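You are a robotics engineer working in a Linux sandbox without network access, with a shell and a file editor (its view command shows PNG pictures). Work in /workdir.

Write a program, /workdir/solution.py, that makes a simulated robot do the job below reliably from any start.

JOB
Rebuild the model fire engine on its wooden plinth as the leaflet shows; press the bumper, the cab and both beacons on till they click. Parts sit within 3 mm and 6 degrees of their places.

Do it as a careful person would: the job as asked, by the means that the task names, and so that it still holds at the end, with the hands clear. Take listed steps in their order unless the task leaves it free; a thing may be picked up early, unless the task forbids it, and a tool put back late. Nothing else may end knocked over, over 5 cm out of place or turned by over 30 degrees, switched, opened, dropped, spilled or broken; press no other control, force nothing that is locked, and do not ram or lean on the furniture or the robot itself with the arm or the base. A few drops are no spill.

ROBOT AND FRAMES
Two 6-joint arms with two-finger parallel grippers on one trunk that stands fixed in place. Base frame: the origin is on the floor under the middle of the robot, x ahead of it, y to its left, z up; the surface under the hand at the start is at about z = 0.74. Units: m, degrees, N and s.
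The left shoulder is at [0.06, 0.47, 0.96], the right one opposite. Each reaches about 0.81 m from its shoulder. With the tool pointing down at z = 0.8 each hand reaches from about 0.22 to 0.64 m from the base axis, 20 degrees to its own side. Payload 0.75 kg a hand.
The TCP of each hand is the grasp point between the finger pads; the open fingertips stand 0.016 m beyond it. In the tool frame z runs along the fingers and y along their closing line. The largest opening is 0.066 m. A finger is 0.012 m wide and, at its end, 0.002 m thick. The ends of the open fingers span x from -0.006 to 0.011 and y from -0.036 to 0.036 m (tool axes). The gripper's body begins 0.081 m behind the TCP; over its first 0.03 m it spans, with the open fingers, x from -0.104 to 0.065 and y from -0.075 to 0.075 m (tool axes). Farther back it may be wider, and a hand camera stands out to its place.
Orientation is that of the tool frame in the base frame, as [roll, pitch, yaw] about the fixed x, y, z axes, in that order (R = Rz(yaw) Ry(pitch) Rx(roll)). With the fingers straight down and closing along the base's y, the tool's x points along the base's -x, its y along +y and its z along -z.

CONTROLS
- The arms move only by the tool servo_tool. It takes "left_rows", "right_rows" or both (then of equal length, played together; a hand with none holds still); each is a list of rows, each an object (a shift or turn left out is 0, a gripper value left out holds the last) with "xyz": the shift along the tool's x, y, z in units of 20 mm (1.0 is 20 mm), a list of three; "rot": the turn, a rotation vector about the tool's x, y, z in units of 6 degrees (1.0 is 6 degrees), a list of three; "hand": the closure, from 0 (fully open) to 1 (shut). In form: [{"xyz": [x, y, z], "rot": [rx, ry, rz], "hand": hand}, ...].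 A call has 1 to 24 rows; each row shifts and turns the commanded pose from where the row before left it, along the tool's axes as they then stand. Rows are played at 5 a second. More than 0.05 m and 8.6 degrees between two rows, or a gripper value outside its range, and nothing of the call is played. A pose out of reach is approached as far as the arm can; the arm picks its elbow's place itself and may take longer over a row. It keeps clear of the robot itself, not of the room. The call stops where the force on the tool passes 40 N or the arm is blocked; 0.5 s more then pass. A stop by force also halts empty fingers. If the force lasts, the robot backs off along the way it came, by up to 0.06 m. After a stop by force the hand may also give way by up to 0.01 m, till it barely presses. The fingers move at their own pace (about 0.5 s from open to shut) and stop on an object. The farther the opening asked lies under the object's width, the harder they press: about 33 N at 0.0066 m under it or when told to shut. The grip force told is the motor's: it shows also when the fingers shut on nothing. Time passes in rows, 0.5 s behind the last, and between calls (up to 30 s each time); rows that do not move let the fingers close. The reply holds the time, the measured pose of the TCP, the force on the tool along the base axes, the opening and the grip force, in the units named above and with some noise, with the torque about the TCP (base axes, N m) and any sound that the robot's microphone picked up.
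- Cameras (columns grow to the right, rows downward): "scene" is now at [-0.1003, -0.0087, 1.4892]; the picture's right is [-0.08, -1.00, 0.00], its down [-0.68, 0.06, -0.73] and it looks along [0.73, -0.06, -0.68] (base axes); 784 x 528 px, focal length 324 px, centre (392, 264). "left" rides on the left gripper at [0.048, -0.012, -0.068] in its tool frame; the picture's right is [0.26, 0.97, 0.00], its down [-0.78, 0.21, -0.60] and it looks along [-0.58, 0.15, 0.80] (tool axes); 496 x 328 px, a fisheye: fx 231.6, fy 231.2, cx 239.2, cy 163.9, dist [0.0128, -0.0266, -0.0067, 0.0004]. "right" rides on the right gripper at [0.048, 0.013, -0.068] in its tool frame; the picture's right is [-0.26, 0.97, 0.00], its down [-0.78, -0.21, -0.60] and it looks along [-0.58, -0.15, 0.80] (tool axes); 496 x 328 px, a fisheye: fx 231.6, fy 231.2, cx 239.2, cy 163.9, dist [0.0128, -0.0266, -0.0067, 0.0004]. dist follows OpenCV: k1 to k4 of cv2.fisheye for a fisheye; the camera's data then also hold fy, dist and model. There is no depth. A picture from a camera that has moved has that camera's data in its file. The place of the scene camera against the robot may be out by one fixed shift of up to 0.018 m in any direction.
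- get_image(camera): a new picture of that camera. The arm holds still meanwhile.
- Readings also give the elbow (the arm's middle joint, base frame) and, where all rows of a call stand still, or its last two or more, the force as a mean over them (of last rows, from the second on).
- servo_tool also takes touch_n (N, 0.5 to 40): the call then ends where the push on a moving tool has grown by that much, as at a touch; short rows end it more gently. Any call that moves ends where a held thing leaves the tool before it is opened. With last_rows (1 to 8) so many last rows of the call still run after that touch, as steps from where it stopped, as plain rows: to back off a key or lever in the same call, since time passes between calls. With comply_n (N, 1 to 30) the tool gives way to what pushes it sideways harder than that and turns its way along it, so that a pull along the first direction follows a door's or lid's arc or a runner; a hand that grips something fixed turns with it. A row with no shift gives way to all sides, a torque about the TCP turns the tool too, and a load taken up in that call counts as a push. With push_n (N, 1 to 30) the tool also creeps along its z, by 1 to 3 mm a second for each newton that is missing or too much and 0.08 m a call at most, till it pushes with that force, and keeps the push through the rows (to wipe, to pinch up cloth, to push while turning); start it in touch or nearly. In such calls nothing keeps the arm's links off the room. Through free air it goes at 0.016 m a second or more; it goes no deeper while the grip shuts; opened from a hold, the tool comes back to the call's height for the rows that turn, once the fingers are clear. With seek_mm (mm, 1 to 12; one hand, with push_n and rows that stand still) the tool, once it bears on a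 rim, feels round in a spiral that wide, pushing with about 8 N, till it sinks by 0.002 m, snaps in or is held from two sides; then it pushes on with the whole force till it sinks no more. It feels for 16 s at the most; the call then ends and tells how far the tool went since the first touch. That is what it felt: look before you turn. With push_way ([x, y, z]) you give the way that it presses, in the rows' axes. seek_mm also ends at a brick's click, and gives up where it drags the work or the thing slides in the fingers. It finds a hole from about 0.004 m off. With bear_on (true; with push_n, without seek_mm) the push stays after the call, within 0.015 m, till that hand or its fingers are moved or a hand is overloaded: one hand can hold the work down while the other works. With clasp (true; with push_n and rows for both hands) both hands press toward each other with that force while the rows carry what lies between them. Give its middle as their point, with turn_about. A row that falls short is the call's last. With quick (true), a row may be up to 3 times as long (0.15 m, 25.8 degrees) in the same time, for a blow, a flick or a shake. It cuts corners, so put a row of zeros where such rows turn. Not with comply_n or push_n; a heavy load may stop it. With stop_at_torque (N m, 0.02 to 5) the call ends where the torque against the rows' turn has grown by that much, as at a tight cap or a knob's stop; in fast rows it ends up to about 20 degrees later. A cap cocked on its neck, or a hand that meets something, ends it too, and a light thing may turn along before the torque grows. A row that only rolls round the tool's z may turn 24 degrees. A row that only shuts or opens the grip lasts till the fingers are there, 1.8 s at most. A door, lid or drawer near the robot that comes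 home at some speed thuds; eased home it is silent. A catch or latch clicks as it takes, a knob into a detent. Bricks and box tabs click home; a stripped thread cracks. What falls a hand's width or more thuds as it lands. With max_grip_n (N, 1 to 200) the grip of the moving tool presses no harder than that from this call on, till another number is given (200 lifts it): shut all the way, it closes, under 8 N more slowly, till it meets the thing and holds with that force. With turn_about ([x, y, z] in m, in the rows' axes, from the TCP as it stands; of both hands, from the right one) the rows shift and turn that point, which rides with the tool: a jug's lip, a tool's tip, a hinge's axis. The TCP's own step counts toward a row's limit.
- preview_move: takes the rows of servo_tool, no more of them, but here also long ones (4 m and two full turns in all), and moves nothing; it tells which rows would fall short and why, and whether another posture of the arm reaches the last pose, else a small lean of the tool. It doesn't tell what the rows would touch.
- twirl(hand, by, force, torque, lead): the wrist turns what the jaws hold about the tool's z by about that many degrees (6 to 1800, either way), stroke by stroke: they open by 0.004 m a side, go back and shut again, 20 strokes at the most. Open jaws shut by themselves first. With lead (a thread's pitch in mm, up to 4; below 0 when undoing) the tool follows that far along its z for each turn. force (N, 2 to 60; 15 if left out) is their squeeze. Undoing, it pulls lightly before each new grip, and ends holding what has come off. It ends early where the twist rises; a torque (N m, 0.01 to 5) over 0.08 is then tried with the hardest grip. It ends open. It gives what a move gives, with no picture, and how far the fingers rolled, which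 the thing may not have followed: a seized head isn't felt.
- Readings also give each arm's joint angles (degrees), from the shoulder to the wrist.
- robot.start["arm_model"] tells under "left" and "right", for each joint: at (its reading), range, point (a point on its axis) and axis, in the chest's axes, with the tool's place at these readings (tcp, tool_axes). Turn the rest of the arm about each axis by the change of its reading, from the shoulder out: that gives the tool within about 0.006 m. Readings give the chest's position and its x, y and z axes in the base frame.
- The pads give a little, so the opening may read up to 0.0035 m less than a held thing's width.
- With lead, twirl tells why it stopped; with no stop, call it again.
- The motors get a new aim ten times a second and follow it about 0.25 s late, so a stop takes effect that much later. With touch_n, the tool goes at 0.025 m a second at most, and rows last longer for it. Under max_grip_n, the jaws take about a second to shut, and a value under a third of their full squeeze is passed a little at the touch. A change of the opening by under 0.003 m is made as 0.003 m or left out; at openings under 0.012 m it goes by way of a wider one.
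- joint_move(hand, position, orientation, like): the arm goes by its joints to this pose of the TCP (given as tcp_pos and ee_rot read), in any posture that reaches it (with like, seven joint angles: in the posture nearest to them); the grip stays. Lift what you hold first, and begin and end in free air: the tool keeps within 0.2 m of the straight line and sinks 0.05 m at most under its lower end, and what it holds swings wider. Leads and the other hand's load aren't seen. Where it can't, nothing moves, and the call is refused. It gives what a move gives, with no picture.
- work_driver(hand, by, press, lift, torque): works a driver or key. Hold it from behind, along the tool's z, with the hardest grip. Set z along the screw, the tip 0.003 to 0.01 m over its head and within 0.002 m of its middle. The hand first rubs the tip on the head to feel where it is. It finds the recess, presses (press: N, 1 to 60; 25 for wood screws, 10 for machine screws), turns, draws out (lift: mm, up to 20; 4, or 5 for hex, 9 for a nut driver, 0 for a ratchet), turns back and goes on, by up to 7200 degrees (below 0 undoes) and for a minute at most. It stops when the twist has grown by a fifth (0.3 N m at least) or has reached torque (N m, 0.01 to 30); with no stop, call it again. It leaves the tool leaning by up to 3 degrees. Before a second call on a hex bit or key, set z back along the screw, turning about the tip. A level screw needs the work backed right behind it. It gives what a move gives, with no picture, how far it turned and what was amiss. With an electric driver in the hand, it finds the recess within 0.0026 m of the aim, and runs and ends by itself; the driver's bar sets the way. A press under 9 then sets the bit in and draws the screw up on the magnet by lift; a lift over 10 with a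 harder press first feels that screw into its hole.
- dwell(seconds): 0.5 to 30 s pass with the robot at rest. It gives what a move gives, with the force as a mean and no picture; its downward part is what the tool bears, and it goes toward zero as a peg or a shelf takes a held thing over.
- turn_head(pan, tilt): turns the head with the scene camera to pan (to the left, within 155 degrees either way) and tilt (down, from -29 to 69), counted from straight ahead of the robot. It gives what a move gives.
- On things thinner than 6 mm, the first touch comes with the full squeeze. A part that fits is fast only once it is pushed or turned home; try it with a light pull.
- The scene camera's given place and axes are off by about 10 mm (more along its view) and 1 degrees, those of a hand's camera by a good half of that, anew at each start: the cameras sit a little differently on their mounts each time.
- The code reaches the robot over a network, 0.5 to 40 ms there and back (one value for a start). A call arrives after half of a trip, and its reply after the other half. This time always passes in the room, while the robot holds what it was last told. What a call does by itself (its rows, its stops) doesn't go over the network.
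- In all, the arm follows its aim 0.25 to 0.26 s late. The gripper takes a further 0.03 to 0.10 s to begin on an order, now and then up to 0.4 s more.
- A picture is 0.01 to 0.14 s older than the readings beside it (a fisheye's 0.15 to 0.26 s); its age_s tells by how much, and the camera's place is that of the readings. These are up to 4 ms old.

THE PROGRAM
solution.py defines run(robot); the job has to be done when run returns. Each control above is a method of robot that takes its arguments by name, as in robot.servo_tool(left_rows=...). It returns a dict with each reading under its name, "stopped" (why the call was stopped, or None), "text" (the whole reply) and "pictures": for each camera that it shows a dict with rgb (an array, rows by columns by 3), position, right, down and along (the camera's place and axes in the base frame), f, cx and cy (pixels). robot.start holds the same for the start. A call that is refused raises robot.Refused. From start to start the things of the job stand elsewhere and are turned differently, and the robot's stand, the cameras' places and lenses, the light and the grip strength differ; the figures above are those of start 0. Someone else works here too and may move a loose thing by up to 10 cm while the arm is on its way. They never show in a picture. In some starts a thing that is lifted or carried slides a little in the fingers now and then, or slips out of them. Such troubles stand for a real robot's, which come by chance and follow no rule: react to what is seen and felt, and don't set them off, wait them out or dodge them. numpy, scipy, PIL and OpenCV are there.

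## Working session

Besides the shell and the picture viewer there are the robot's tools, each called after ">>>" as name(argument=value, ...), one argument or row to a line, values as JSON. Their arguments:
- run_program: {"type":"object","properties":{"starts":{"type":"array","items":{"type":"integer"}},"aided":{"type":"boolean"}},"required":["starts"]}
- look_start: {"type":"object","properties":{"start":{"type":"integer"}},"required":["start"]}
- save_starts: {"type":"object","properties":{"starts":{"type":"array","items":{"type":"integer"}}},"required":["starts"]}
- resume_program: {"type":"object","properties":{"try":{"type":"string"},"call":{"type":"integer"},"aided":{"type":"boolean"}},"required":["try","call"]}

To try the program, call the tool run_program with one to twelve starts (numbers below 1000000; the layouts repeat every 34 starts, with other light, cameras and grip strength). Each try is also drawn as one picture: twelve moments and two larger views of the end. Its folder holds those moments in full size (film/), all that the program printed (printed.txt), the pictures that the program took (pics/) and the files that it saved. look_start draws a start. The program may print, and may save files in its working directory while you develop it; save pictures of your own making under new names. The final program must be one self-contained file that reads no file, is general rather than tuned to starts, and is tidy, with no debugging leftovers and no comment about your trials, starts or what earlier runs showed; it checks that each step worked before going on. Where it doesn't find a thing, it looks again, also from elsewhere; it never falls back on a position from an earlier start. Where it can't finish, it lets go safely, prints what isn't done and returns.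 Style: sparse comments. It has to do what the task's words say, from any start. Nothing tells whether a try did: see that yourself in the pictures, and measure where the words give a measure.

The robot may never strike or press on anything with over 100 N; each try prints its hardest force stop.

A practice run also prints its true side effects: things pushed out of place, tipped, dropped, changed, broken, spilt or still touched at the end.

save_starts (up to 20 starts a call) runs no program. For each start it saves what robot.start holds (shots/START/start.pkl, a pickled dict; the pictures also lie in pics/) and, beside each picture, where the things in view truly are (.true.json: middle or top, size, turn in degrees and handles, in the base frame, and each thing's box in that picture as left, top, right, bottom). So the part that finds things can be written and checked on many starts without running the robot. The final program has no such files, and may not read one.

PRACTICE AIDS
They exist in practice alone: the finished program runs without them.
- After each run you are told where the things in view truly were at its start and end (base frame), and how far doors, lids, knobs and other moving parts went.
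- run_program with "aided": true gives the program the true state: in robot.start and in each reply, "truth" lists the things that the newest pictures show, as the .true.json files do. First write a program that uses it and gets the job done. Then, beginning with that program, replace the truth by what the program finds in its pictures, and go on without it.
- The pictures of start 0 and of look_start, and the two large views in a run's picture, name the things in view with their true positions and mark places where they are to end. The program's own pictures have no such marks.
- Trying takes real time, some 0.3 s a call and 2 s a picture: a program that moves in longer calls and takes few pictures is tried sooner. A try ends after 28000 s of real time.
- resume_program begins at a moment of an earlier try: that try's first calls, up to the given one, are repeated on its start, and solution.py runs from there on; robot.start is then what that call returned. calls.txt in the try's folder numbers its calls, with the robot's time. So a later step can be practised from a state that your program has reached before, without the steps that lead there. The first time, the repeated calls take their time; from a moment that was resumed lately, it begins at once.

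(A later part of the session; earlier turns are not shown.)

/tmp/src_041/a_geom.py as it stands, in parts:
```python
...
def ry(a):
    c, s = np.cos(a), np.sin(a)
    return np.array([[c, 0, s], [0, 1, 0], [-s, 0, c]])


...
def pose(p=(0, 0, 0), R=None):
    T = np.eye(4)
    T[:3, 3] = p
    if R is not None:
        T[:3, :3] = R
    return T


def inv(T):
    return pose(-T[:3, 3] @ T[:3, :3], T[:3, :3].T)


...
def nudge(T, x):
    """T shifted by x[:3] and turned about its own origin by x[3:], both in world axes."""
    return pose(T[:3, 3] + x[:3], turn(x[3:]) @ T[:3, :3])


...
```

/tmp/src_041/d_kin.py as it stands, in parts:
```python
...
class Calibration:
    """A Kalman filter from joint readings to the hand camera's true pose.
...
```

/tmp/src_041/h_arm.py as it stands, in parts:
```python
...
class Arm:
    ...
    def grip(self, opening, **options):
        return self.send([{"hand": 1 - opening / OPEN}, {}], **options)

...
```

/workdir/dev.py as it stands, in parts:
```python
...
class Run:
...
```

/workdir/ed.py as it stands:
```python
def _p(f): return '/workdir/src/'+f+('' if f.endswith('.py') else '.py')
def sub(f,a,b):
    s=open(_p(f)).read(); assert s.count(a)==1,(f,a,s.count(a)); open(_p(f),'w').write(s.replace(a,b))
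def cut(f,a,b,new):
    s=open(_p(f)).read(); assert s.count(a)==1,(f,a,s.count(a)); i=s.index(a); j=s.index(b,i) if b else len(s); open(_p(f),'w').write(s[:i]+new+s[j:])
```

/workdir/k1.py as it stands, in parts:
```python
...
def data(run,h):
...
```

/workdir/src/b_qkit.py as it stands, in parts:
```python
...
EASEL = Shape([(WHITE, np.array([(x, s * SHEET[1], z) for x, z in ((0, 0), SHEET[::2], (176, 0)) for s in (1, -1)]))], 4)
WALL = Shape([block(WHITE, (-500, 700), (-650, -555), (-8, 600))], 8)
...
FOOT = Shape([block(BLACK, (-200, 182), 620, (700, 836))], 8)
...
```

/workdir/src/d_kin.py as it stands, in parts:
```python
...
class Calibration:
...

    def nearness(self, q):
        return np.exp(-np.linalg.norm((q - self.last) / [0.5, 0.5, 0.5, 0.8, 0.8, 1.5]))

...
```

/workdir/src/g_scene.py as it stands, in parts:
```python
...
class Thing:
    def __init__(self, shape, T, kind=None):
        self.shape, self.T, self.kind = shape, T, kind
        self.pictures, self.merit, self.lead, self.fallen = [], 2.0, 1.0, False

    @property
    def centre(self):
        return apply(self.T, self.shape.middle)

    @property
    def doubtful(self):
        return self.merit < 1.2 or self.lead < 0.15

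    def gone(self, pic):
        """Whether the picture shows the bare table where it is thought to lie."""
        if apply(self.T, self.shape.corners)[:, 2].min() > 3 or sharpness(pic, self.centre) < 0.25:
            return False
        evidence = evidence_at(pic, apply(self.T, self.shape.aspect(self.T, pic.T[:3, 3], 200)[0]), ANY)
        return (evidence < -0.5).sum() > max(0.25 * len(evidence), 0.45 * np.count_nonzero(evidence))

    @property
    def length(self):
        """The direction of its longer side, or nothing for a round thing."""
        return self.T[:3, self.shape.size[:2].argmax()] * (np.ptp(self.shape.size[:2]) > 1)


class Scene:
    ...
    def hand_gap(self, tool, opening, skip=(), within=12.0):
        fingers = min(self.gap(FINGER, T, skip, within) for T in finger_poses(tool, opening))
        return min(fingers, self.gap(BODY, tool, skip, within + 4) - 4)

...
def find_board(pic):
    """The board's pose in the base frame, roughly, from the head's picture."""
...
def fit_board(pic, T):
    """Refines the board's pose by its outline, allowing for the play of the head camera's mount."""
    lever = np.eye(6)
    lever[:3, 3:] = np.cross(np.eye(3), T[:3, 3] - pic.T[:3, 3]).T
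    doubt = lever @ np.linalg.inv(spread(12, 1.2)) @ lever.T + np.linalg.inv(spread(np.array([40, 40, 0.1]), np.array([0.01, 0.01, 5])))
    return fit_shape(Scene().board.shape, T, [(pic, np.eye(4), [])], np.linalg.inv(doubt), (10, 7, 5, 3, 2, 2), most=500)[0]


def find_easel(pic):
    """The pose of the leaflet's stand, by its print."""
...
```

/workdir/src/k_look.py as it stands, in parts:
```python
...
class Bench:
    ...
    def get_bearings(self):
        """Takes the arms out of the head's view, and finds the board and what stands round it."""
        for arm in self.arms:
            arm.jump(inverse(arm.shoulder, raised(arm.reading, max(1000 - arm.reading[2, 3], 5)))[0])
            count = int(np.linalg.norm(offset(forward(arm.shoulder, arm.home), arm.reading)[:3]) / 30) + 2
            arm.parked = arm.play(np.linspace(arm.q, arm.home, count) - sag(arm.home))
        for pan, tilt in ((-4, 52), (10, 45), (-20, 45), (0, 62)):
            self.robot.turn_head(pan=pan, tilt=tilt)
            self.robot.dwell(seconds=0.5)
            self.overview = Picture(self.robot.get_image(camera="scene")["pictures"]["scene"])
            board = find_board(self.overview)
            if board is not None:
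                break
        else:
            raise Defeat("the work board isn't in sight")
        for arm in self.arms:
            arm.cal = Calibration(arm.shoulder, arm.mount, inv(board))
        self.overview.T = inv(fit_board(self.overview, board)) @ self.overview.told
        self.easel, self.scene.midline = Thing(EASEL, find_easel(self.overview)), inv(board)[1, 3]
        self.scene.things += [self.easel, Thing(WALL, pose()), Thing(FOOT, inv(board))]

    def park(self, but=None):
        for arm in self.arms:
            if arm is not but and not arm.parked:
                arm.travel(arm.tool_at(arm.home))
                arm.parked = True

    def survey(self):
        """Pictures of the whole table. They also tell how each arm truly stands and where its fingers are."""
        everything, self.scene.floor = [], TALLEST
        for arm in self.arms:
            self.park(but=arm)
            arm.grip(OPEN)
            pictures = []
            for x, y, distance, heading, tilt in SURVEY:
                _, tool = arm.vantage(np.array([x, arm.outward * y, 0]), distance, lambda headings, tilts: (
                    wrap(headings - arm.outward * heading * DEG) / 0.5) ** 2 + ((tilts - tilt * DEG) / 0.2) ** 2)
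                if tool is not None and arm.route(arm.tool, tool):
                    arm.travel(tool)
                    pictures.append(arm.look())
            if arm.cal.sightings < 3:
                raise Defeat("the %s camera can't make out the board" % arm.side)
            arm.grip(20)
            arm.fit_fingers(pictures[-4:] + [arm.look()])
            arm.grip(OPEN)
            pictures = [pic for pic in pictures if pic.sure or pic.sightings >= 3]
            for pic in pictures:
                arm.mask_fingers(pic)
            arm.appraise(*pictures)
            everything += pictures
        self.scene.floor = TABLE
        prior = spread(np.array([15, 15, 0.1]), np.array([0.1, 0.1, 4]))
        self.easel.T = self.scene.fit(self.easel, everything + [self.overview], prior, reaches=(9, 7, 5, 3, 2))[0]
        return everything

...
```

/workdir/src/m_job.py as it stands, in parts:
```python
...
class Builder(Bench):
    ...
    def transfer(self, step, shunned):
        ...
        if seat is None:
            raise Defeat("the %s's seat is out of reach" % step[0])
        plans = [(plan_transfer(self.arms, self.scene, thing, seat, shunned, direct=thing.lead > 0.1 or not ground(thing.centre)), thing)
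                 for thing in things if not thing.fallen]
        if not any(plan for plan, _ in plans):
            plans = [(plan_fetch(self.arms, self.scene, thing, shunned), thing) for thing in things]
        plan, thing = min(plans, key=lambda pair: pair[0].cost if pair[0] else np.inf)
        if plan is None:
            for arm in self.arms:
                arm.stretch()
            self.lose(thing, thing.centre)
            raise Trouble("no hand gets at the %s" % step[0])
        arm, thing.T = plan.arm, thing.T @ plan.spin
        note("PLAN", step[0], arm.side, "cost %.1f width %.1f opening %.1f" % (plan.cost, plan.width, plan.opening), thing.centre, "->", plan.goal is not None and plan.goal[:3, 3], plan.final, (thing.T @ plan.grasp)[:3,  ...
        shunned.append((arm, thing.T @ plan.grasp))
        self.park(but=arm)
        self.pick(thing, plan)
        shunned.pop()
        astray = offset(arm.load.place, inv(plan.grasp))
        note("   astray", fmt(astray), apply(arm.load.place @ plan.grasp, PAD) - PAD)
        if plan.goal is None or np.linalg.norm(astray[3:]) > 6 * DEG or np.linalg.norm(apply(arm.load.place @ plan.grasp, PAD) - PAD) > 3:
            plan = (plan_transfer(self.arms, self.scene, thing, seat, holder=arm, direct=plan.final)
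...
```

```bash
cd /workdir && cat dev.py | head -70; cat src/x_log.py | sed -n 1,126p | cut -c1-170
```

```text
import os
os.environ['OPENBLAS_NUM_THREADS']='1'
import glob,pickle,sys,time,json
from util import montage,lastrun,loadlog
def note(*a): pass
for f in sorted(glob.glob('/workdir/src/[a-w]_*.py')): exec(compile(open(f).read(),f,'exec'))
np.set_printoptions(suppress=True,linewidth=200,precision=2)
SHO={'left':np.array([60,470,960.]),'right':np.array([60,-470,960.])}
def readpose(r,h): return pose(1000*np.array(r[h+'_tcp_pos']),Rotation.from_euler('xyz',r[h+'_ee_rot'],degrees=True).as_matrix())
def fmt(x): return str(np.r_[x[:3],x[3:]/DEG].round(2))
KINDS={k.name:k for k in [CHASSIS]+[s[1] for s in STEPS]}
class Run:
    def __init__(s,d):
        s.d=d if os.path.isdir(d) else '/workdir/runs/'+d; D=pickle.load(open(s.d+'/log.pkl','rb')); s.log,s.extra=D['log'],D['extra']; s.shots={x['n']:x for x in D['shots']}
        s.data={p['n']:(c,p) for _,_,r in s.log for c,p in (r.get('pictures') or {}).items()}
        s.files=sorted((f for f in glob.glob(s.d+'/pics/*.png') if '/000_' not in f),key=lambda f:int(os.path.basename(f).split('_')[0]))
    def pic(s,n,mask=True):
        c,p=s.data[n]; pic=Picture(dict(p,rgb=cv2.imread(s.files[n-1])[:,:,::-1].copy())); pic.n=n
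        if n in s.shots:
            x=s.shots[n]; pic.T=x['T']; pic.opening=x['opening']; pic.side=c
            pic.mount=[y for y in s.shots.values() if y['side']==c][-1]['mount']
            if mask:
                a=Arm.__new__(Arm); a.mount=pic.mount; a.finger_margin=3; a.mask_fingers(pic)
        return pic
    def show(s,n,sc=2,only=None):
        from mfit import wire
        pic=s.pic(n,False); x=s.shots.get(n); im=cv2.resize((255*np.clip(pic.rgb/255*1.15,0,1)**.7).astype(np.uint8),None,fx=sc,fy=sc,interpolation=cv2.INTER_CUBIC)
        if not x or only==(): return im
        tool=pic.T@inv(pic.mount)
        for F in finger_poses(tool,x['opening']): im=wire(pic,FINGERTIP,F,sc,im=im,col=(255,0,255)) if np.linalg.det(F)>0 else wire(pic,Shape([(0,FINGER.solids[0][1]*[1,-1,1])]),F@np.diag([1,-1,1,1]),sc,im=im,col=(255,0,255))
        pic=s.pic(n)
        for k,T in x['things']:
            if x['load'] and k==x['load'][0] or only and k not in only: continue
            if apply(inv(pic.T),T[:3,3])[2]>-50: im=wire(pic,KINDS[k].shape,T,sc,im=im)
        if x['load']: im=wire(pic,KINDS[x['load'][0]].shape,tool@x['load'][1],sc,im=im,col=(255,255,0))
        return im
def appraised(r,ns):
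    pics=[r.pic(n) for n in ns]
    for side in ('left','right'):
        a=Arm.__new__(Arm); a.mats=[]; some=[p for p in pics if p.side==side]
        if some: a.appraise(*some)
    return pics
def scene_at(r,n,skip=()):
    sc=Scene(); sc.things.append(Thing(EASEL,r.extra['easel']))
    sc.things+=[Thing(KINDS[k].shape,T,KINDS[k]) for k,T in r.shots[n]['things'] if k not in skip]; return sc


import pickle, time, traceback
np.set_printoptions(suppress=True, linewidth=220, precision=2)
LOG=[]; NOTES=[]
def fmt(x): return ' '.join('%.2f'%v for v in np.r_[x[:3],x[3:]/DEG])
def note(*a): NOTES.append('[%d] '%len(LOG)+' '.join(str(x) for x in a).replace('np.float64','').replace('array',''))
class Spy:
    def __init__(s,robot):
        s.robot=robot; s.start=robot.start; s.Refused=robot.Refused; s.truth={}; s.n=0; s.see(robot.start); s.cpu=0
    def see(s,r):
        for t in r.get('truth') or []:
            k=t['name']
            if 'beacon' in k:
                ks=[n for n in s.truth if 'beacon' in n]
                d=[np.linalg.norm(np.array(s.truth[n]['centre'])-t['centre']) for n in ks]
                k=ks[int(np.argmin(d))] if ks and (min(d)<.005 or len(ks)==2) else 'amber beacon %d'%len(ks)
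            s.truth[k]=t
    def __getattr__(s,name):
        def call(**kw):
            r=getattr(s.robot,name)(**kw); s.see(r); d=dict(r)
            if r.get('pictures'):
                d['pictures']={}
                for c,p in r['pictures'].items(): s.n+=1; d['pictures'][c]={k:v for k,v in p.items() if k!='rgb'}; d['pictures'][c]['n']=s.n
            LOG.append((name,kw,d))
            odd=[l for l in r.get('text','').split('\n') if l and not l.startswith(('time','left','right','chest','head','stops so','stopped in'))]
            if name!='get_image' and (odd or r.get('stopped')): note('   >>',name,str(r.get('stopped'))[:110],odd)
            return r
        return call
NAMES={'bumper':'front bumper','headlight panel':'headlight panel','siren':'siren','bell':'brass bell','interior':'cab interior','cab':'fire engine cab','left beacon':'am
SHOTS=[]
_look=Arm.look
def look(self):
    g=self.cal.camera(self.q); p=_look(self); p.n=self.robot.n
    if not p.sure or np.abs(offset(p.T,g)[:3]).max()>1.5: note('   look',self.side,p.n,p.sure,fmt(offset(p.T,g)))
    SHOTS.append(dict(n=p.n,side=self.side,T=p.T,mount=self.mount,opening=p.opening,call=len(LOG),things=[(t.kind.name,t.T) for t in self.scene.things if t.kind],load=(se
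    return p
Arm.look=look
_settle=Arm.settle
def settle(self,goal,point=PAD,**k):
    n=len(LOG); m=self.miss(goal,point); r=_settle(self,goal,point,**k)
    if not r or len(LOG)-n>5: note('   settle',r,len(LOG)-n,m,'->',self.miss(goal,point),offset(self.tool,goal)[3:]/DEG,'trim',self.trim/DEG)
    return r
Arm.settle=settle
def dump(extra=None):
    pickle.dump(dict(log=LOG,shots=SHOTS,extra=extra),open('log.pkl','wb')); open('notes.txt','w').write('\n'.join(NOTES)+'\n')
B=[]
def truth_pose(t):
    return B[0].W@pose([*np.array(t['centre'][:2])*1000,t['foot_top_z'][0]*1000],rz(t['yaw']*DEG))
def versus(thing):
    """the truth of this thing against the estimate: centre shift, yaw, true tilt"""
    b=B[0]
    if getattr(b,'W',None) is None: return ''
    name=NAMES[next(n for n,k,*_ in STEPS+[('chassis',CHASSIS)] if k is thing.kind)].rstrip(' 01')
    ts=[t for k,t in b.robot.truth.items() if k.startswith(name)]
    if not ts: return 'no truth'
    d,t=min(((apply(b.W,np.array(t['centre'])*1000)-thing.centre,t) for t in ts),key=lambda p:np.linalg.norm(p[0]))
    return 'TRUTH %s yaw %.0f tilt %s/%.0f'%(d.round(1),rotvec(truth_pose(t)[:3,:3]@thing.T[:3,:3].T)[2]/DEG,t.get('tilt',0),np.arccos(min(1,thing.T[2,2]))/DEG)
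_find=Bench.find
def find(self,kinds,*a,**k):
    t0=time.process_time(); was=list(self.scene.things); _find(self,kinds,*a,**k); tr=self.robot.truth; r=[t for t in self.scene.things if t not in was]
    if len(r)>10 and tr:
        ok=[x for x in r if x.kind.name!='beacon' and NAMES[next(n for n,k,*_ in STEPS if k is x.kind)] in tr]
        A=np.array([tr[NAMES[next(n for n,k,*_ in STEPS if k is x.kind)]]['centre'] for x in ok])*1000; Q=np.array([x.centre for x in ok]); keep=np.ones(len(A),bool)
        for lim in (20,5,2.5,0):
            a=A[keep]-A[keep].mean(0); b=Q[keep]-Q[keep].mean(0)
            th=np.arctan2((a[:,0]*b[:,1]-a[:,1]*b[:,0]).sum(),(a[:,:2]*b[:,:2]).sum()); self.W=pose(Q[keep].mean(0)-rz(th)@A[keep].mean(0),rz(th))
            e=np.linalg.norm(apply(self.W,A)-Q,axis=1); keep=e<max(lim,np.median(e)*2)
    for x in r:
        if len(r)<=10 or x.merit<1.2 or x.lead<.15 or tr and x in ok and e[ok.index(x)]>2.5: note('   found',x.kind.name,x.centre.round(),'%.2f %.2f'%(x.merit,x.lead),ver
    note('   find took %.0f s'%(time.process_time()-t0))
Bench.find=find
_in_hand=Builder.in_hand
def in_hand(self,arm,pic,*a):
    P=arm.load.place; _in_hand(self,arm,pic,*a); note('   in hand',pic.n,fmt(offset(arm.load.place,P)),'width %.1f'%arm.width,versus(arm.load.thing))
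Builder.in_hand=in_hand
_locate=Builder.locate
def locate(self,thing,pic,*a,**k):
    P=thing.T; r=_locate(self,thing,pic,*a,**k); note('   locate',pic.n,fmt(offset(thing.T,P)),'share %.2f'%r,versus(thing)); return r
Builder.locate=locate
_inspect=Builder.inspect
def inspect(self,thing,*a,**k):
    ok=_inspect(self,thing,*a,**k); note('   RESULT',thing.kind.name,self.robot.n,ok,versus(thing)); return ok
Builder.inspect=inspect
_init=Builder.__init__
def init(self,robot): _init(self,robot); B.append(self)
Builder.__init__=init
CKPT={}; ALLKINDS={k.name:k for k in [CHASSIS]+[s[1] for s in STEPS]}
def checkpoint(b,tag):
    ts=b.scene.things
    CKPT[len(LOG)]=copy.deepcopy(dict(tag=tag,arms=[{k:(vars(v) if k=='cal' else v) for k,v in vars(a).items() if k not in('robot','scene','load')} for a in b.arms],
        loads=[a.load and dict(vars(a.load),thing=ts.index(a.load.thing)) for a in b.arms],
        things=[(t.kind and t.kind.name,t.T) for t in ts],fallen=[t.fallen for t in ts],built={n:ts.index(t) for n,t in b.built.items()},clues=b.clues,
        midline=b.scene.midline,W=getattr(b,'W',None),truth=b.robot.truth))
    note('CKPT',tag)
def restore(b,c):
    for a,d in zip(b.arms,c['arms']):
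        vars(a.cal).update(d.pop('cal')); vars(a).update(d)
    fixed=[b.scene.board.shape,EASEL,WALL,FOOT]
    ts=b.scene.things=[Thing(ALLKINDS[k].shape,T,ALLKINDS[k]) if k else Thing(fixed[i],T) for i,(k,T) in enumerate(c['things'])]
    b.scene.board,b.easel,b.scene.midline,b.W,b.robot.truth=ts[0],ts[1],c['midline'],c['W'],c['truth']
    for t,f in zip(ts,c.get('fallen',[])): t.fallen=f
    b.built={n:ts[i] for n,i in c['built'].items()}; b.clues=c.get('clues',[])
    for a,l in zip(b.arms,c['loads']):
        if l: a.load=Load.__new__(Load); vars(a.load).update(l,thing=ts[l['thing']])
_transfer=Builder.transfer
def transfer(self,step,*a): checkpoint(self,step[0]); return _transfer(self,step,*a)
Builder.transfer=transfer
_press_home=Builder.press_home
def press_home(self,thing): checkpoint(self,'press '+thing.kind.name); return _press_home(self,thing)
Builder.press_home=press_home
RESUME=None; EXPERIMENT=None
_run=run
def run(robot):
    spy=Spy(robot)
    try:
        if RESUME:
            start,cs=pickle.load(open('/workdir/runs/%s/ckpt.pkl'%RESUME[0],'rb')); spy.start=start; b=Builder(spy); restore(b,cs[RESUME[1]]); LOG.extend([('old',{},{})]*
            (EXPERIMENT or Builder.build)(b)
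        else: _run(spy)
    except Exception: note(traceback.format_exc()); print(traceback.format_exc()[-600:])
    finally:
        b=B[0]; import resource; note('cpu %.0f rss %.0f'%(time.process_time(),resource.getrusage(0).ru_maxrss/1024))
        print('built',len(b.built)-1,'calls',len(LOG),'pictures',spy.n,'troubles',[n.split('TROUBLE')[1] for n in NOTES if 'TROUBLE' in n])
        dump(dict(W=getattr(b,'W',None),built={n:t.T for n,t in b.built.items()},easel=b.easel.T))
        pickle.dump((spy.start,CKPT),open('ckpt.pkl','wb'))
```

View /workdir/runs/043_start210/pics/008_scene.png

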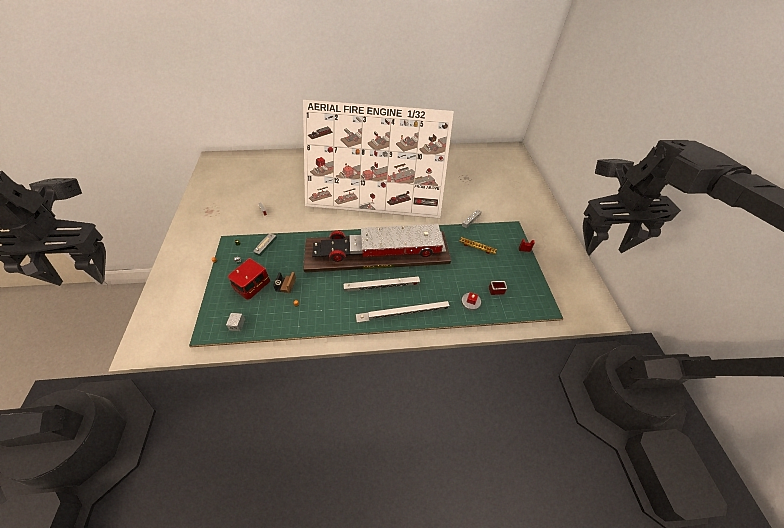

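```bash
cd /workdir && cat > /tmp/b210.py <<'EOF'
from dev import *
out=[]
for d in sorted(glob.glob('runs/0[34]*/log.pkl')):
    if '/030' in d or '/033' in d or '/034' in d or '/038' in d: continue
    r=Run(d[5:-8])
    if 1 not in r.data or r.data[1][0]!='scene': continue
    pic=r.pic(1); board=find_board(pic)
    tr={}
    start=pickle.load(open(d[:-7]+'ckpt.pkl','rb'))[0]
    for rr in [start]+[x for _,_,x in r.log]:
        for t in rr.get('truth') or []: tr.setdefault(t['name'],t)
    t=tr.get('green work board')
    fine=fit_board(pic,board)
    sc=Scene(); sc.things+=[Thing(WALL,pose()),Thing(FOOT,inv(board))]
    home=inv(board)@pose((290,-480,990),ry(np.pi))
    W=r.extra['W']
    e=(board[:2,3]-inv(W)[:2,3]).round(0) if W is not None else t and (board[:2,3]-1000*np.array(t['centre'][:2])).round(0)
    out.append((sc.hand_gap(home,66,[],80),d[5:-8],e,board[:2,3].round(0)))
for o in sorted(out,key=lambda o:o[0])[:8]: print(o)
E=np.array([o[2] for o in out if o[2] is not None]); print(E.mean(0),E.std(0),np.abs(E).max(0),len(E))
EOF
./py /tmp/b210.py
```

```text
(np.float64(-2.2222222222221717), '043_start210', array([-18.,  45.]), array([421.,  -2.]))
(np.float64(18.863547481898763), '039_start182', array([ 2., 16.]), array([427., -22.]))
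(np.float64(27.0223681469206), '035_start152', array([-14.,  25.]), array([415., -35.]))
(np.float64(29.863547481898763), '041_start165', array([-31.,  14.]), array([409., -33.]))
(np.float64(30.608695652173992), '035_start158', array([-19.,  20.]), array([404., -35.]))
(np.float64(31.0223681469206), '036_start138', array([-12.,   8.]), array([427., -39.]))
(np.float64(31.098758464460502), '042_start200', array([-31.,  11.]), array([408., -36.]))
(np.float64(32.0), '039_start179', array([13., 11.]), array([502., -36.]))
[-5.56  3.16] [11.82 13.19] [31. 45.] 55
```

```bash
cd /workdir && cat > /tmp/e4.py <<'EOF'
from ed import *
sub('k_look','''        for arm in self.arms:
            arm.cal = Calibration(arm.shoulder, arm.mount, inv(board))
        self.overview.T = inv(fit_board(self.overview, board)) @ self.overview.told
        self.easel, self.scene.midline = Thing(EASEL, find_easel(self.overview)), inv(board)[1, 3]
        self.scene.things += [self.easel, Thing(WALL, pose()), Thing(FOOT, inv(board))]
''','''        self.overview.T = inv(fit_board(self.overview, board)) @ self.overview.told
        self.easel, self.foot = Thing(EASEL, find_easel(self.overview)), Thing(FOOT, None)
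        self.scene.things += [self.easel, Thing(WALL, pose()), self.foot]
        self.stand_at(inv(board))

    def stand_at(self, base):
        """Takes this for the robot's pose in the world; an arm that has seen the board knows better."""
        self.foot.T, self.scene.midline = base, base[1, 3]
        for arm in self.arms:
            if not arm.cal.sightings:
                arm.cal = Calibration(arm.shoulder, arm.mount, base)
''')
sub('k_look','''            arm.grip(20)
''','''            if not everything:
                self.stand_at(arm.cal.base)
            arm.grip(20)
''')
sub('d_kin','''    def nearness(self, q):''','''    @property
    def base(self):
        return nudge(self.stand, self.x[18:24]) @ pose(-self.shoulder)

    def nearness(self, q):''')
EOF
./py /tmp/e4.py; cat v3.py | head -30; ./py v3.py bell 043_208:88 043_208:89 043_208:117 043_208:118 043_209:108 043_209:109 043_209:143 043_209:144 043_209:188 043_209:189 043_206:61 043_211:62;  sed -n '/PLAN bell/,/PLAN interior/p' runs/043_start209/notes.txt | grep -vE "locate|look |find |looked|down|watch|try " | cut -c1-150 | head -64
```

```text
# crops with overlays round one kind: v3.py kind run:n ...
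from dev import *
ims=[]; runs={}; kind=sys.argv[1]; sc=int(os.environ.get('SC',3)); S=int(os.environ.get('S',500))
for a in sys.argv[2:]:
    d,n=a.split(':')[:2]; d=d.replace('_','_start'); r=runs[d]=runs.get(d) or Run(d); n=int(n)
    im=r.show(n,sc,only=() if a.count(':')>1 else (kind,)); x=r.shots[n]; pic=r.pic(n)
    T=pic.T@inv(pic.mount)@x['load'][1] if x['load'] and x['load'][0]==kind else [T for k,T in x['things'] if k==kind][0]
    u,v=(pic.project(apply(T,KINDS[kind].shape.middle))*sc).astype(int)
    im=np.pad(im,((S,S),(S,S),(0,0))); ims.append(im[v+S//2:v+S//2+S,u+S//2:u+S//2+S])
ims+=[0*ims[0]]*(-len(ims)%3)
cv2.imwrite('v/a.png',np.vstack([np.hstack(ims[i:i+3]) for i in range(0,len(ims),3)])[:,:,::-1])
[543] PLAN bell left cost 5.2 width 10.6 opening 32.0 [144.8  368.88   8.35] -> [-120.   80.    0.] False [ 0.13 -0.02 -0.99]
[547]    likeness 1.64 False
[563]    gripped 12.0 22.3
[565]    held 88 0.02 0.05 -0.00 -0.00 0.00 0.00 0.71
[566]    astray -2.08 0.11 -2.02 -0.37 -0.02 -0.19 [-2.07  0.05 -2.02]
[567]    >> servo_tool stopped in row 15 (left hand): the held thing left the tool; the commanded pose is now the measured one []
[568] TROUBLE bell the bell slipped out
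[569] CKPT bell
[584]    found bell [-33. 157.   6.] 1.21 0.16 TRUTH [ 0.6  0.2 -0. ] yaw -67 tilt 100/90
[584] PLAN bell left cost 4.6 width 9.0 opening 32.0 [-33.   156.77   6.28] -> False False [-0.23  0.11 -0.97]
[587]    likeness 1.35 False
[603]    settle True 6 [ 0.1   0.79 -1.7 ] -> [ 0.16 -0.75  0.2 ] [ 0.   -0.09 -0.42] trim [-0.04 -0.36  0.6  -0.01  0.07 -0.18]
[604]    gripped 11.1 20.6
[606]    held 95 0.48 0.39 0.14 -0.27 0.43 0.35 0.51
[609]    follow 0 match 0.81/0.81 share 0.44/0.44
[609]    in hand 96 -0.00 0.01 -0.00 0.00 -0.00 -0.00 width 11.1 TRUTH [ 1.3 -1.  -0. ] yaw -67 tilt 101/91
[609]    astray 0.10 0.32 0.85 -0.03 0.32 0.03 [0.07 0.31 0.91]
[609]    onward ((2.6192118232527233), ([-0.27,  0.  ,  0.96]), ([ 0.15, -0.85, -0.51]))
[613]    follow 7 match 0.54/0.55 share 0.47/0.43
[613]    in hand 97 -0.21 0.01 -0.26 0.00 0.80 -0.01 width 11.1 TRUTH [-0.3 -0.6  0.8] yaw -109 tilt 26/17
[627] CKPT bell
[638]    found bell [ 99. 382.   8.] 1.55 0.67 TRUTH [-0.8 -0.8 -0.1] yaw 168 tilt 0/0
[638] PLAN bell left cost 5.1 width 10.6 opening 32.0 [ 99.42 381.95   8.35] -> [-120.   80.    0.] False [ 0. -0. -1.]
[642]    likeness 1.66 False
[660]    gripped 9.2 21.7
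[662]    held 103 -0.05 0.13 -0.00 0.01 0.01 -0.00 0.81
[663]    astray 0.79 0.12 -0.06 0.09 0.37 0.20 [ 0.72  0.14 -0.06]
[666]    follow 0 match 0.53/0.53 share 0.80/0.80
[666]    in hand 104 0.00 0.00 0.00 0.01 0.00 -0.00 width 9.2 TRUTH [0.4 0.4 1. ] yaw -177 tilt 0/0
[681]    likeness 1.60 False
[681] CKPT bell
[681] PLAN bell right cost 0.1 width 10.6 opening 32.0 [-119.23   79.27    8.35] -> [  59.17 -139.96   42.05] True [-0.  0. -1.]
[687]    likeness 1.56 False
[701]    gripped 9.700000000000001 20.7
[703]    held 108 2.55 -0.01 0.00 0.00 -0.00 0.00 0.29
[704]    astray 2.65 -0.04 -0.16 0.18 0.00 -0.39 [ 2.65 -0.01 -0.16]
[707]    follow 2 match 0.65/0.18 share 0.61/0.20
[707]    in hand 109 1.33 0.00 8.76 -0.00 0.00 0.00 width 9.7 TRUTH [2.9 2.6 9.4] yaw 123 tilt 1/0
[714]    follow 1 match 0.54/-0.05 share 0.44/0.31
[714]    in hand 110 -3.02 -0.00 -1.35 0.00 0.00 -0.00 width 9.7 TRUTH [0.8 0.2 7.4] yaw 123 tilt 1/1
[717]    follow 4 match 0.62/0.18 share 0.66/0.49
[717]    in hand 111 -4.35 0.00 3.77 0.00 -0.00 0.00 width 9.7 TRUTH [-0.8 -0.6 13. ] yaw 123 tilt 1/0
[721]    follow 2 match 0.55/0.32 share 0.48/0.25
[721]    in hand 112 3.61 0.00 7.01 0.01 0.00 0.00 width 9.7 TRUTH [ 2.4  1.7 19.7] yaw 123 tilt 1/0
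[724]    follow 1 match 0.62/0.10 share 0.60/0.44
[724]    in hand 113 0.96 -0.00 9.75 0.00 0.00 0.00 width 9.7 TRUTH [ 0.2 -0.1 22.8] yaw 123 tilt 1/0
[728]    follow 5 match 0.71/0.26 share 0.71/0.64
[728]    in hand 114 0.02 0.00 -5.75 0.00 -0.00 -0.00 width 9.7 TRUTH [-0.3  0.9 16.7] yaw 123 tilt 1/0
[731]    follow 2 match 0.68/0.17 share 0.51/0.54
[731]    in hand 115 -5.02 -0.00 4.23 -0.00 0.00 0.00 width 9.7 TRUTH [-3.5 -2.3 26.5] yaw 123 tilt 1/0
[735]    follow 2 match 0.45/0.13 share 0.26/0.24
[735]    in hand 116 15.80 -0.00 11.95 0.00 21.00 -0.00 width 9.7 TRUTH [ 7.3  4.2 39.3] yaw 122 tilt 1/21
[738]    follow 4 match 0.46/-0.01 share 0.33/0.41
[738]    in hand 117 15.73 -0.00 11.95 0.00 21.01 -0.00 width 9.7 TRUTH [ 6.7  4.4 39.8] yaw 122 tilt 1/21
[744]    follow 2 match 0.74/0.32 share 0.39/0.32
[744]    in hand 118 -0.56 0.01 13.20 0.00 -4.00 -0.00 width 9.7 TRUTH [-9.8 -5.4 52. ] yaw 121 tilt 21/4
[747]    follow 1 match 0.52/0.13 share 0.40/0.29
[747]    in hand 119 2.50 -0.00 6.54 -0.00 0.00 0.00 width 9.7 TRUTH [-5.9 -3.7 46.6] yaw 121 tilt 21/0
[754]    follow 3 match 0.75/0.05 share 0.49/0.41
[754]    in hand 120 -21.78 -0.00 13.62 -0.01 -24.00 0.00 width 9.7 TRUTH [-23.9 -15.5  51.9] yaw 119 tilt 21/24
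[757]    follow 0 match 0.43/0.43 share 0.34/0.34
[757]    in hand 121 -0.00 -0.00 -0.00 0.00 0.00 -0.00 width 9.7 TRUTH [-5.7 -3.1 46.3] yaw 121 tilt 21/0
[763]    follow 1 match 0.81/0.30 share 0.42/0.52
[763]    in hand 122 1.70 -0.01 12.74 -0.01 -1.51 0.00 width 9.7 TRUTH [-8.1 -5.1 59.2] yaw 122 tilt 21/2
```

View /workdir/v/a.png

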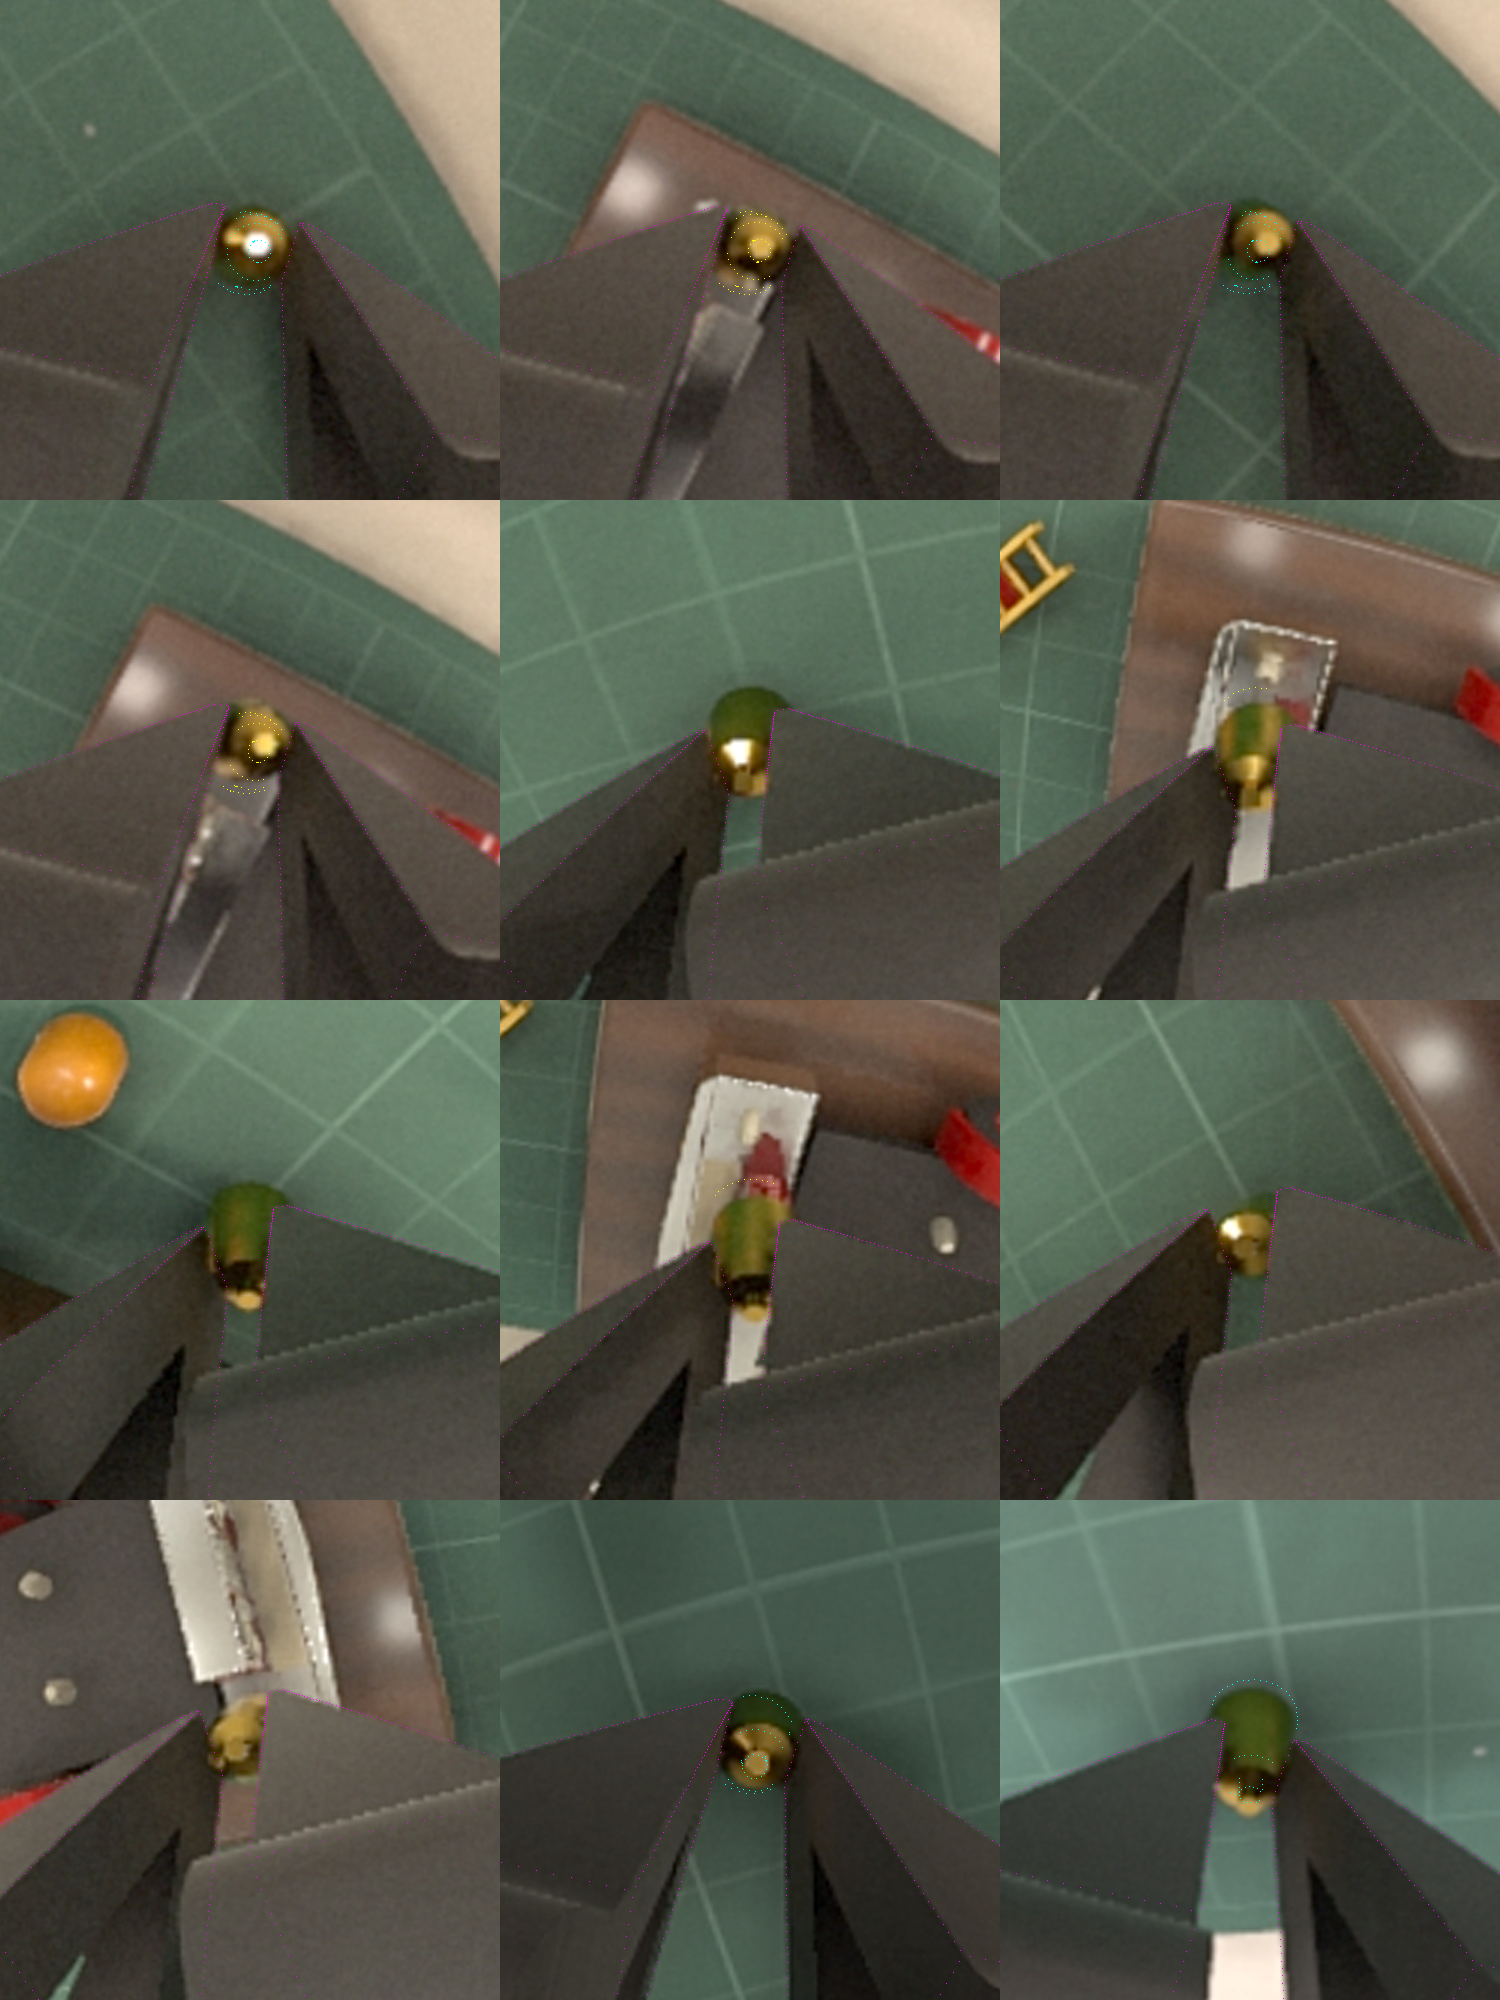

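```bash
cd /workdir && cat src/e_load.py src/e_fit.py; sed -n '/PLAN bell right cost 0.1/,/PLAN interior/p' runs/043_start209/notes.txt | grep -E "PLAN|TROUBLE|RESULT|found|SALV|>>|gripped" | cut -c1-150 | head -40
```

```text
def texture(pic):
    """At each pixel, the run of the edge there and the slope of the brightness."""
    g = np.log(blur(pic.rgb, 0.8) + 20)
    gx, gy = (cv2.Sobel(g, cv2.CV_32F, *d, scale=1 / 8) for d in ((1, 0), (0, 1)))
    xx, yy, xy = (gx * gx).sum(2), (gy * gy).sum(2), (gx * gy).sum(2)
    norm = xx + yy + 0.03 ** 2
    slopes = [d.sum(2) * np.sqrt(norm / 3) for d in (gx, gy)]
    return np.dstack([xx - yy, 2 * xy, *slopes]) * (pic.free / norm)[..., None]


class Load:
    """A part in a hand, and how it looked when it was gripped. Its pictures are seen from the tool's frame."""

    def __init__(self, thing, place, width, pic):
        self.thing, self.place, self.width, self.origin = thing, place, width, thing.T
        marks, cover = texture(pic), pic.covered(thing.shape.solids, place)
        marks[~grown(cover, -2), 2:] = 0
        camera = inv(place) @ pic.T
        eye, spots = camera[:3, 3], np.argwhere(grown(cover, 1) & (np.linalg.norm(marks[..., :2], axis=2) > 0.25))
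        rim = thing.shape.outline(eye, 400)[0][:, :3] - eye
        apart, nearest = KDTree(unit(rim)).query(rays := pic.ray(pic.pixels[tuple(spots.T)]) @ camera[:3, :3].T)
        # Gleams wander over a glossy face, so its edges count for more.
        some = np.concatenate([i[thinned(len(i), count)] for i, count in (
            (np.flatnonzero(apart < 0.012), 300), (np.flatnonzero(apart >= 0.012), 100))])
        depths = thing.shape.cast(eye, rays[some])[0]
        depths = np.where(np.isfinite(depths), depths, np.linalg.norm(rim[nearest[some]], axis=1))
        self.points, self.marks = eye + rays[some] * depths[:, None], marks[tuple(spots[some].T)]

    def match(self, pic, image, places):
        uv = pic.project(self.points @ np.swapaxes(places[:, :3, :3], 1, 2) + places[:, None, :3, 3])
        marks = self.marks * pic.shows(pic.project(apply(self.place, self.points)))[:, None]
        return (sample(image, uv) * marks).sum((1, 2)) / max((self.marks ** 2).sum(), 1)

    def follow(self, pic, down):
        """Finds the part anew; it may have slid or swung between the pads."""
        image, shape, view = texture(pic), self.thing.shape, [(pic, np.eye(4), [])]
        down, swing = unit(down * [1, 0, 1]), min(1 / shape.radius, 4 * DEG)
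        axes = np.array([np.cross([0, 1, 0], down), down])

        def moved(place, moves):
            T = np.tile(np.eye(4), (len(moves), 1, 1))
            T[:, :3, :3] = Rotation.from_rotvec(moves[:, 2:] * [0, swing, 0]).as_matrix()
            T[:, :3, 3] = PAD + moves[:, :2] @ axes
            return T @ pose(-PAD) @ place

        def costs(places):
            T = places @ inv(self.place)
            aside, slid = axes @ (T[:, :3, :3] @ PAD + T[:, :3, 3] - PAD).T
            angle = np.abs(np.arctan2(T[:, 0, 2], T[:, 0, 0]))
            cost = 0.02 * np.abs(aside) + np.maximum(0.006 * slid, -0.02 * slid) + 0.006 * angle / swing + 0.03 * np.sqrt(angle / DEG)
            return (cost + 0.02) * np.minimum(aside ** 2 + slid ** 2 / 2 + (angle / swing) ** 2, 1)

        coarse = np.array(list(itertools.product(range(-9, 10), range(-9, 13), range(-7, 8))))
        near = np.array(list(itertools.product(np.arange(-2, 3) / 4, repeat=3)))
        places = moved(self.place, coarse)
        soft, guesses = blur(image, 1.2), [self.place]
        merits = np.concatenate([self.match(pic, soft, some) for some in np.array_split(places, 20)]) - 0.5 * costs(places)
        for _ in range(6):
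            around = moved(places[merits.argmax()], 1.5 * near)
            guesses.append(around[(self.match(pic, image, around) - costs(around)).argmax()])
            merits[np.abs(coarse - coarse[merits.argmax()]).max(1) < 2] = -np.inf
        loose = spread(np.array([2, 0.2, 2]), np.array([0.3, 4, 0.3]))
        guesses.append(fit_shape(shape, self.place, view, loose, (10, 7, 5, 3, 2))[0])
        fits = [fit_shape(shape, guess, view, spread(np.array([0.3, 0.2, 0.2]), 0.5), (3, 2)) for guess in guesses]
        matches = np.array([self.match(pic, image, moved(guess, near)).max() for guess in guesses])
        far = np.array([np.linalg.norm(apply(guess - self.place, shape.middle)) > 2 for guess in guesses])
        k = np.argmax(matches + 0.4 * np.array([fit[2] for fit in fits]) - costs(np.array(guesses)) - far * (matches < 0.4))
        note("   follow", k, "match %.2f/%.2f share %.2f/%.2f" % (matches[k], matches[0], fits[k][2], fits[0][2]))
        self.place = fits[k][0]


# Fitting shapes to pictures

ALIKE = 10.0  # so many neighbouring edge points err together


def edge_hits(pic, points, tangents, reach):
    """The picture's edges across these outline points.

    Gives which points show, how a point's motion moves it across its edge (px per mm),
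    and the offsets and strengths of the three best edges near each.
    """
    moved = pic.project(points[:, None] + np.concatenate([np.zeros((len(points), 1, 3)), 0.01 * tangents[:, None],
                                                          np.tile(0.01 * np.eye(3), (len(points), 1, 1))], 1))
    uv, along = moved[:, 0], unit(moved[:, 1] - moved[:, 0])
    across = along[:, ::-1] * [1, -1]
    slope = ((moved[:, 2:] - uv[:, None]) * across[:, None]).sum(2) * 100
    steps = np.arange(-reach - 1, reach + 1.1, 0.5)
    line = uv[:, None] + steps[:, None] * across[:, None]
    profile = sum(sample(pic.smooth, line + k * along[:, None]) for k in (-1.2, 0, 1.2)) / 3
    rise = np.linalg.norm(profile[:, 2:] - profile[:, :-2], axis=2)
    a, b, c = rise[:, :-2], rise[:, 1:-1], rise[:, 2:]
    peak = (b > a) & (b >= c) & pic.shows(line[:, 2:-2])
    strength = peak * np.clip((b - 1.5) / (12 + 0.08 * profile[:, 2:-2].mean(2)), 0, 1) ** 0.7
    place = steps[2:-2] + 0.25 * (a - c) / np.minimum(a - 2 * b + c, -1e-6) * peak
    best = np.argsort(-strength / (1 + (place / reach) ** 2), axis=1)[:, :3]
    return pic.shows(uv), slope, np.take_along_axis(place, best, 1), np.take_along_axis(strength, best, 1)


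def solve_edges(J, places, strengths, prior, pull, scales):
    """The step that lays outline points on edges, its information, and each point's support."""
    x, i = np.zeros(J.shape[1]), np.arange(len(J))
    for scale in scales:
        r = places - (J @ x)[:, None]
        w = strengths / (1 + (r / scale) ** 2) ** 2
        k = w.argmax(1)
        info = J.T @ (J * w[i, k, None])
        x = np.linalg.solve(info + prior, J.T @ (w[i, k] * places[i, k]) + prior @ pull)
    return x, info, (np.minimum(2 * strengths, 1) * np.exp(-(places - (J @ x)[:, None]) ** 2)).max(1)


def fit_shape(shape, T, views, prior, reaches=(4, 3, 2), anchor=None, most=260):
    """The pose near T at which the shape's outline lies on the pictures' edges.

    Each view is (picture, the shape's place on the thing that is fitted, what may hide it). The prior
    holds the pose to the anchor. Gives the pose, its information and the share of the outline that is met.
    """
    anchor = T if anchor is None else anchor
    info, share = np.zeros((6, 6)), 0.0
    for reach in reaches:
        rows = []
        for pic, place, screens in views:
            at, eye = T @ place, pic.T[:3, 3]
            edges = shape.outline(apply(np.linalg.inv(at), eye), most)[0]
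            edges = edges[pic.shows(pic.project(apply(at, edges[:, :3])))]
            for screen, S in screens:
                edges = edges[~screen.hides(apply(inv(S), eye), apply(inv(S) @ at, edges[:, :3]))]
            if len(edges) >= 4:
                points = apply(at, edges[:, :3])
                _, slope, places, strengths = edge_hits(pic, points, edges[:, 3:6] @ at[:3, :3].T, reach)
                rows.append((np.c_[slope, np.cross(points - T[:3, 3], slope)], places, strengths))
        if not rows:
            break
        J, places, strengths = (np.vstack(column) for column in zip(*rows))
        step, info, support = solve_edges(J, places, strengths, ALIKE * prior, offset(anchor, T),
                                          np.geomspace(0.6 * reach, max(0.6, 0.25 * reach), 5))
        T, share = nudge(T, step), float(support.mean())
    return T, info / ALIKE, share
[681] PLAN bell right cost 0.1 width 10.6 opening 32.0 [-119.23   79.27    8.35] -> [  59.17 -139.96   42.05] True [-0.  0. -1.]
[701]    gripped 9.700000000000001 20.7
[815]    RESULT bell 129 False TRUTH [ -92.9 -140.4  -44.2] yaw 142 tilt 100/0
[815] TROUBLE bell the bell doesn't sit
[827]    found bell [ -34. -281.    6.] 1.31 0.22 TRUTH [ 0.5  0.  -0. ] yaw -65 tilt 100/90
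[827] PLAN bell right cost 1.9 width 9.0 opening 32.0 [ -33.92 -281.06    6.28] -> False False [ 0.1   0.49 -0.87]
[844]    gripped 11.1 20.4
[882]    found bell [ -2. 100.   8.] 1.52 0.55 TRUTH [-0.1 -0.1 -0.1] yaw -72 tilt 0/0
[882] PLAN bell right cost 1.9 width 10.6 opening 32.0 [ -1.74 100.37   8.36] -> [  59.41 -140.71   42.07] True [ 0.15  0.21 -0.97]
[909]    gripped 9.700000000000001 24.8
[1050]    RESULT bell 160 False TRUTH [-43.9  35.6 -44.2] yaw 158 tilt 100/0
[1050] TROUBLE bell the bell doesn't sit
[1070]    SALVAGE bell [162, 163, 164, 165] (([  16.61, -106.04,    5.24]), ([-0.5 , -0.67, -0.55]), (1.284584415273359), (0.14635378416518474))
[1086]    SALVAGE closer bell [166, 167, 168, 169] (([  16.24, -106.28,    5.45]), ([-0.61, -0.77, -0.18]), (1.4573367526712344), (0.22222900395790068
[1086]    found bell [  16. -106.    5.] 1.46 0.22 TRUTH [0.7 0.7 0.8] yaw 94 tilt 100/100
[1086] PLAN bell right cost 23.2 width 13.4 opening 32.0 [  16.24 -106.28    5.45] -> False False [ 0.16 -0.14 -0.98]
[1107]    gripped 16.400000000000002 24.8
[1137]    found bell [ -36. -281.    6.] 1.32 0.17 TRUTH [ 0.6  1.6 -0. ] yaw 50 tilt 100/90
[1137] PLAN bell right cost 1.9 width 9.0 opening 32.0 [ -36.04 -280.72    6.28] -> False False [ 0.06 -0.5  -0.87]
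[1153]    gripped 11.1 20.9
[1193]    found bell [ -1. 101.   8.] 1.48 0.57 TRUTH [ 0.3  0.4 -0.1] yaw 179 tilt 0/0
[1193] PLAN bell right cost 2.0 width 10.6 opening 32.0 [ -1.19 100.82   8.35] -> [  60.89 -141.16   42.06] True [ 0.09  0.37 -0.92]
[1229]    gripped 9.700000000000001 21.0
[1274]    RESULT bell 191 True TRUTH [0.5 0.5 0.7] yaw -78 tilt 0/0
[1274] PLAN interior left cost 5.8 width 43.2 opening 59.2 [  0.93 272.57  16.8 ] -> [-120.15   80.13    0.  ] False [ 0. -0. -1.]
```

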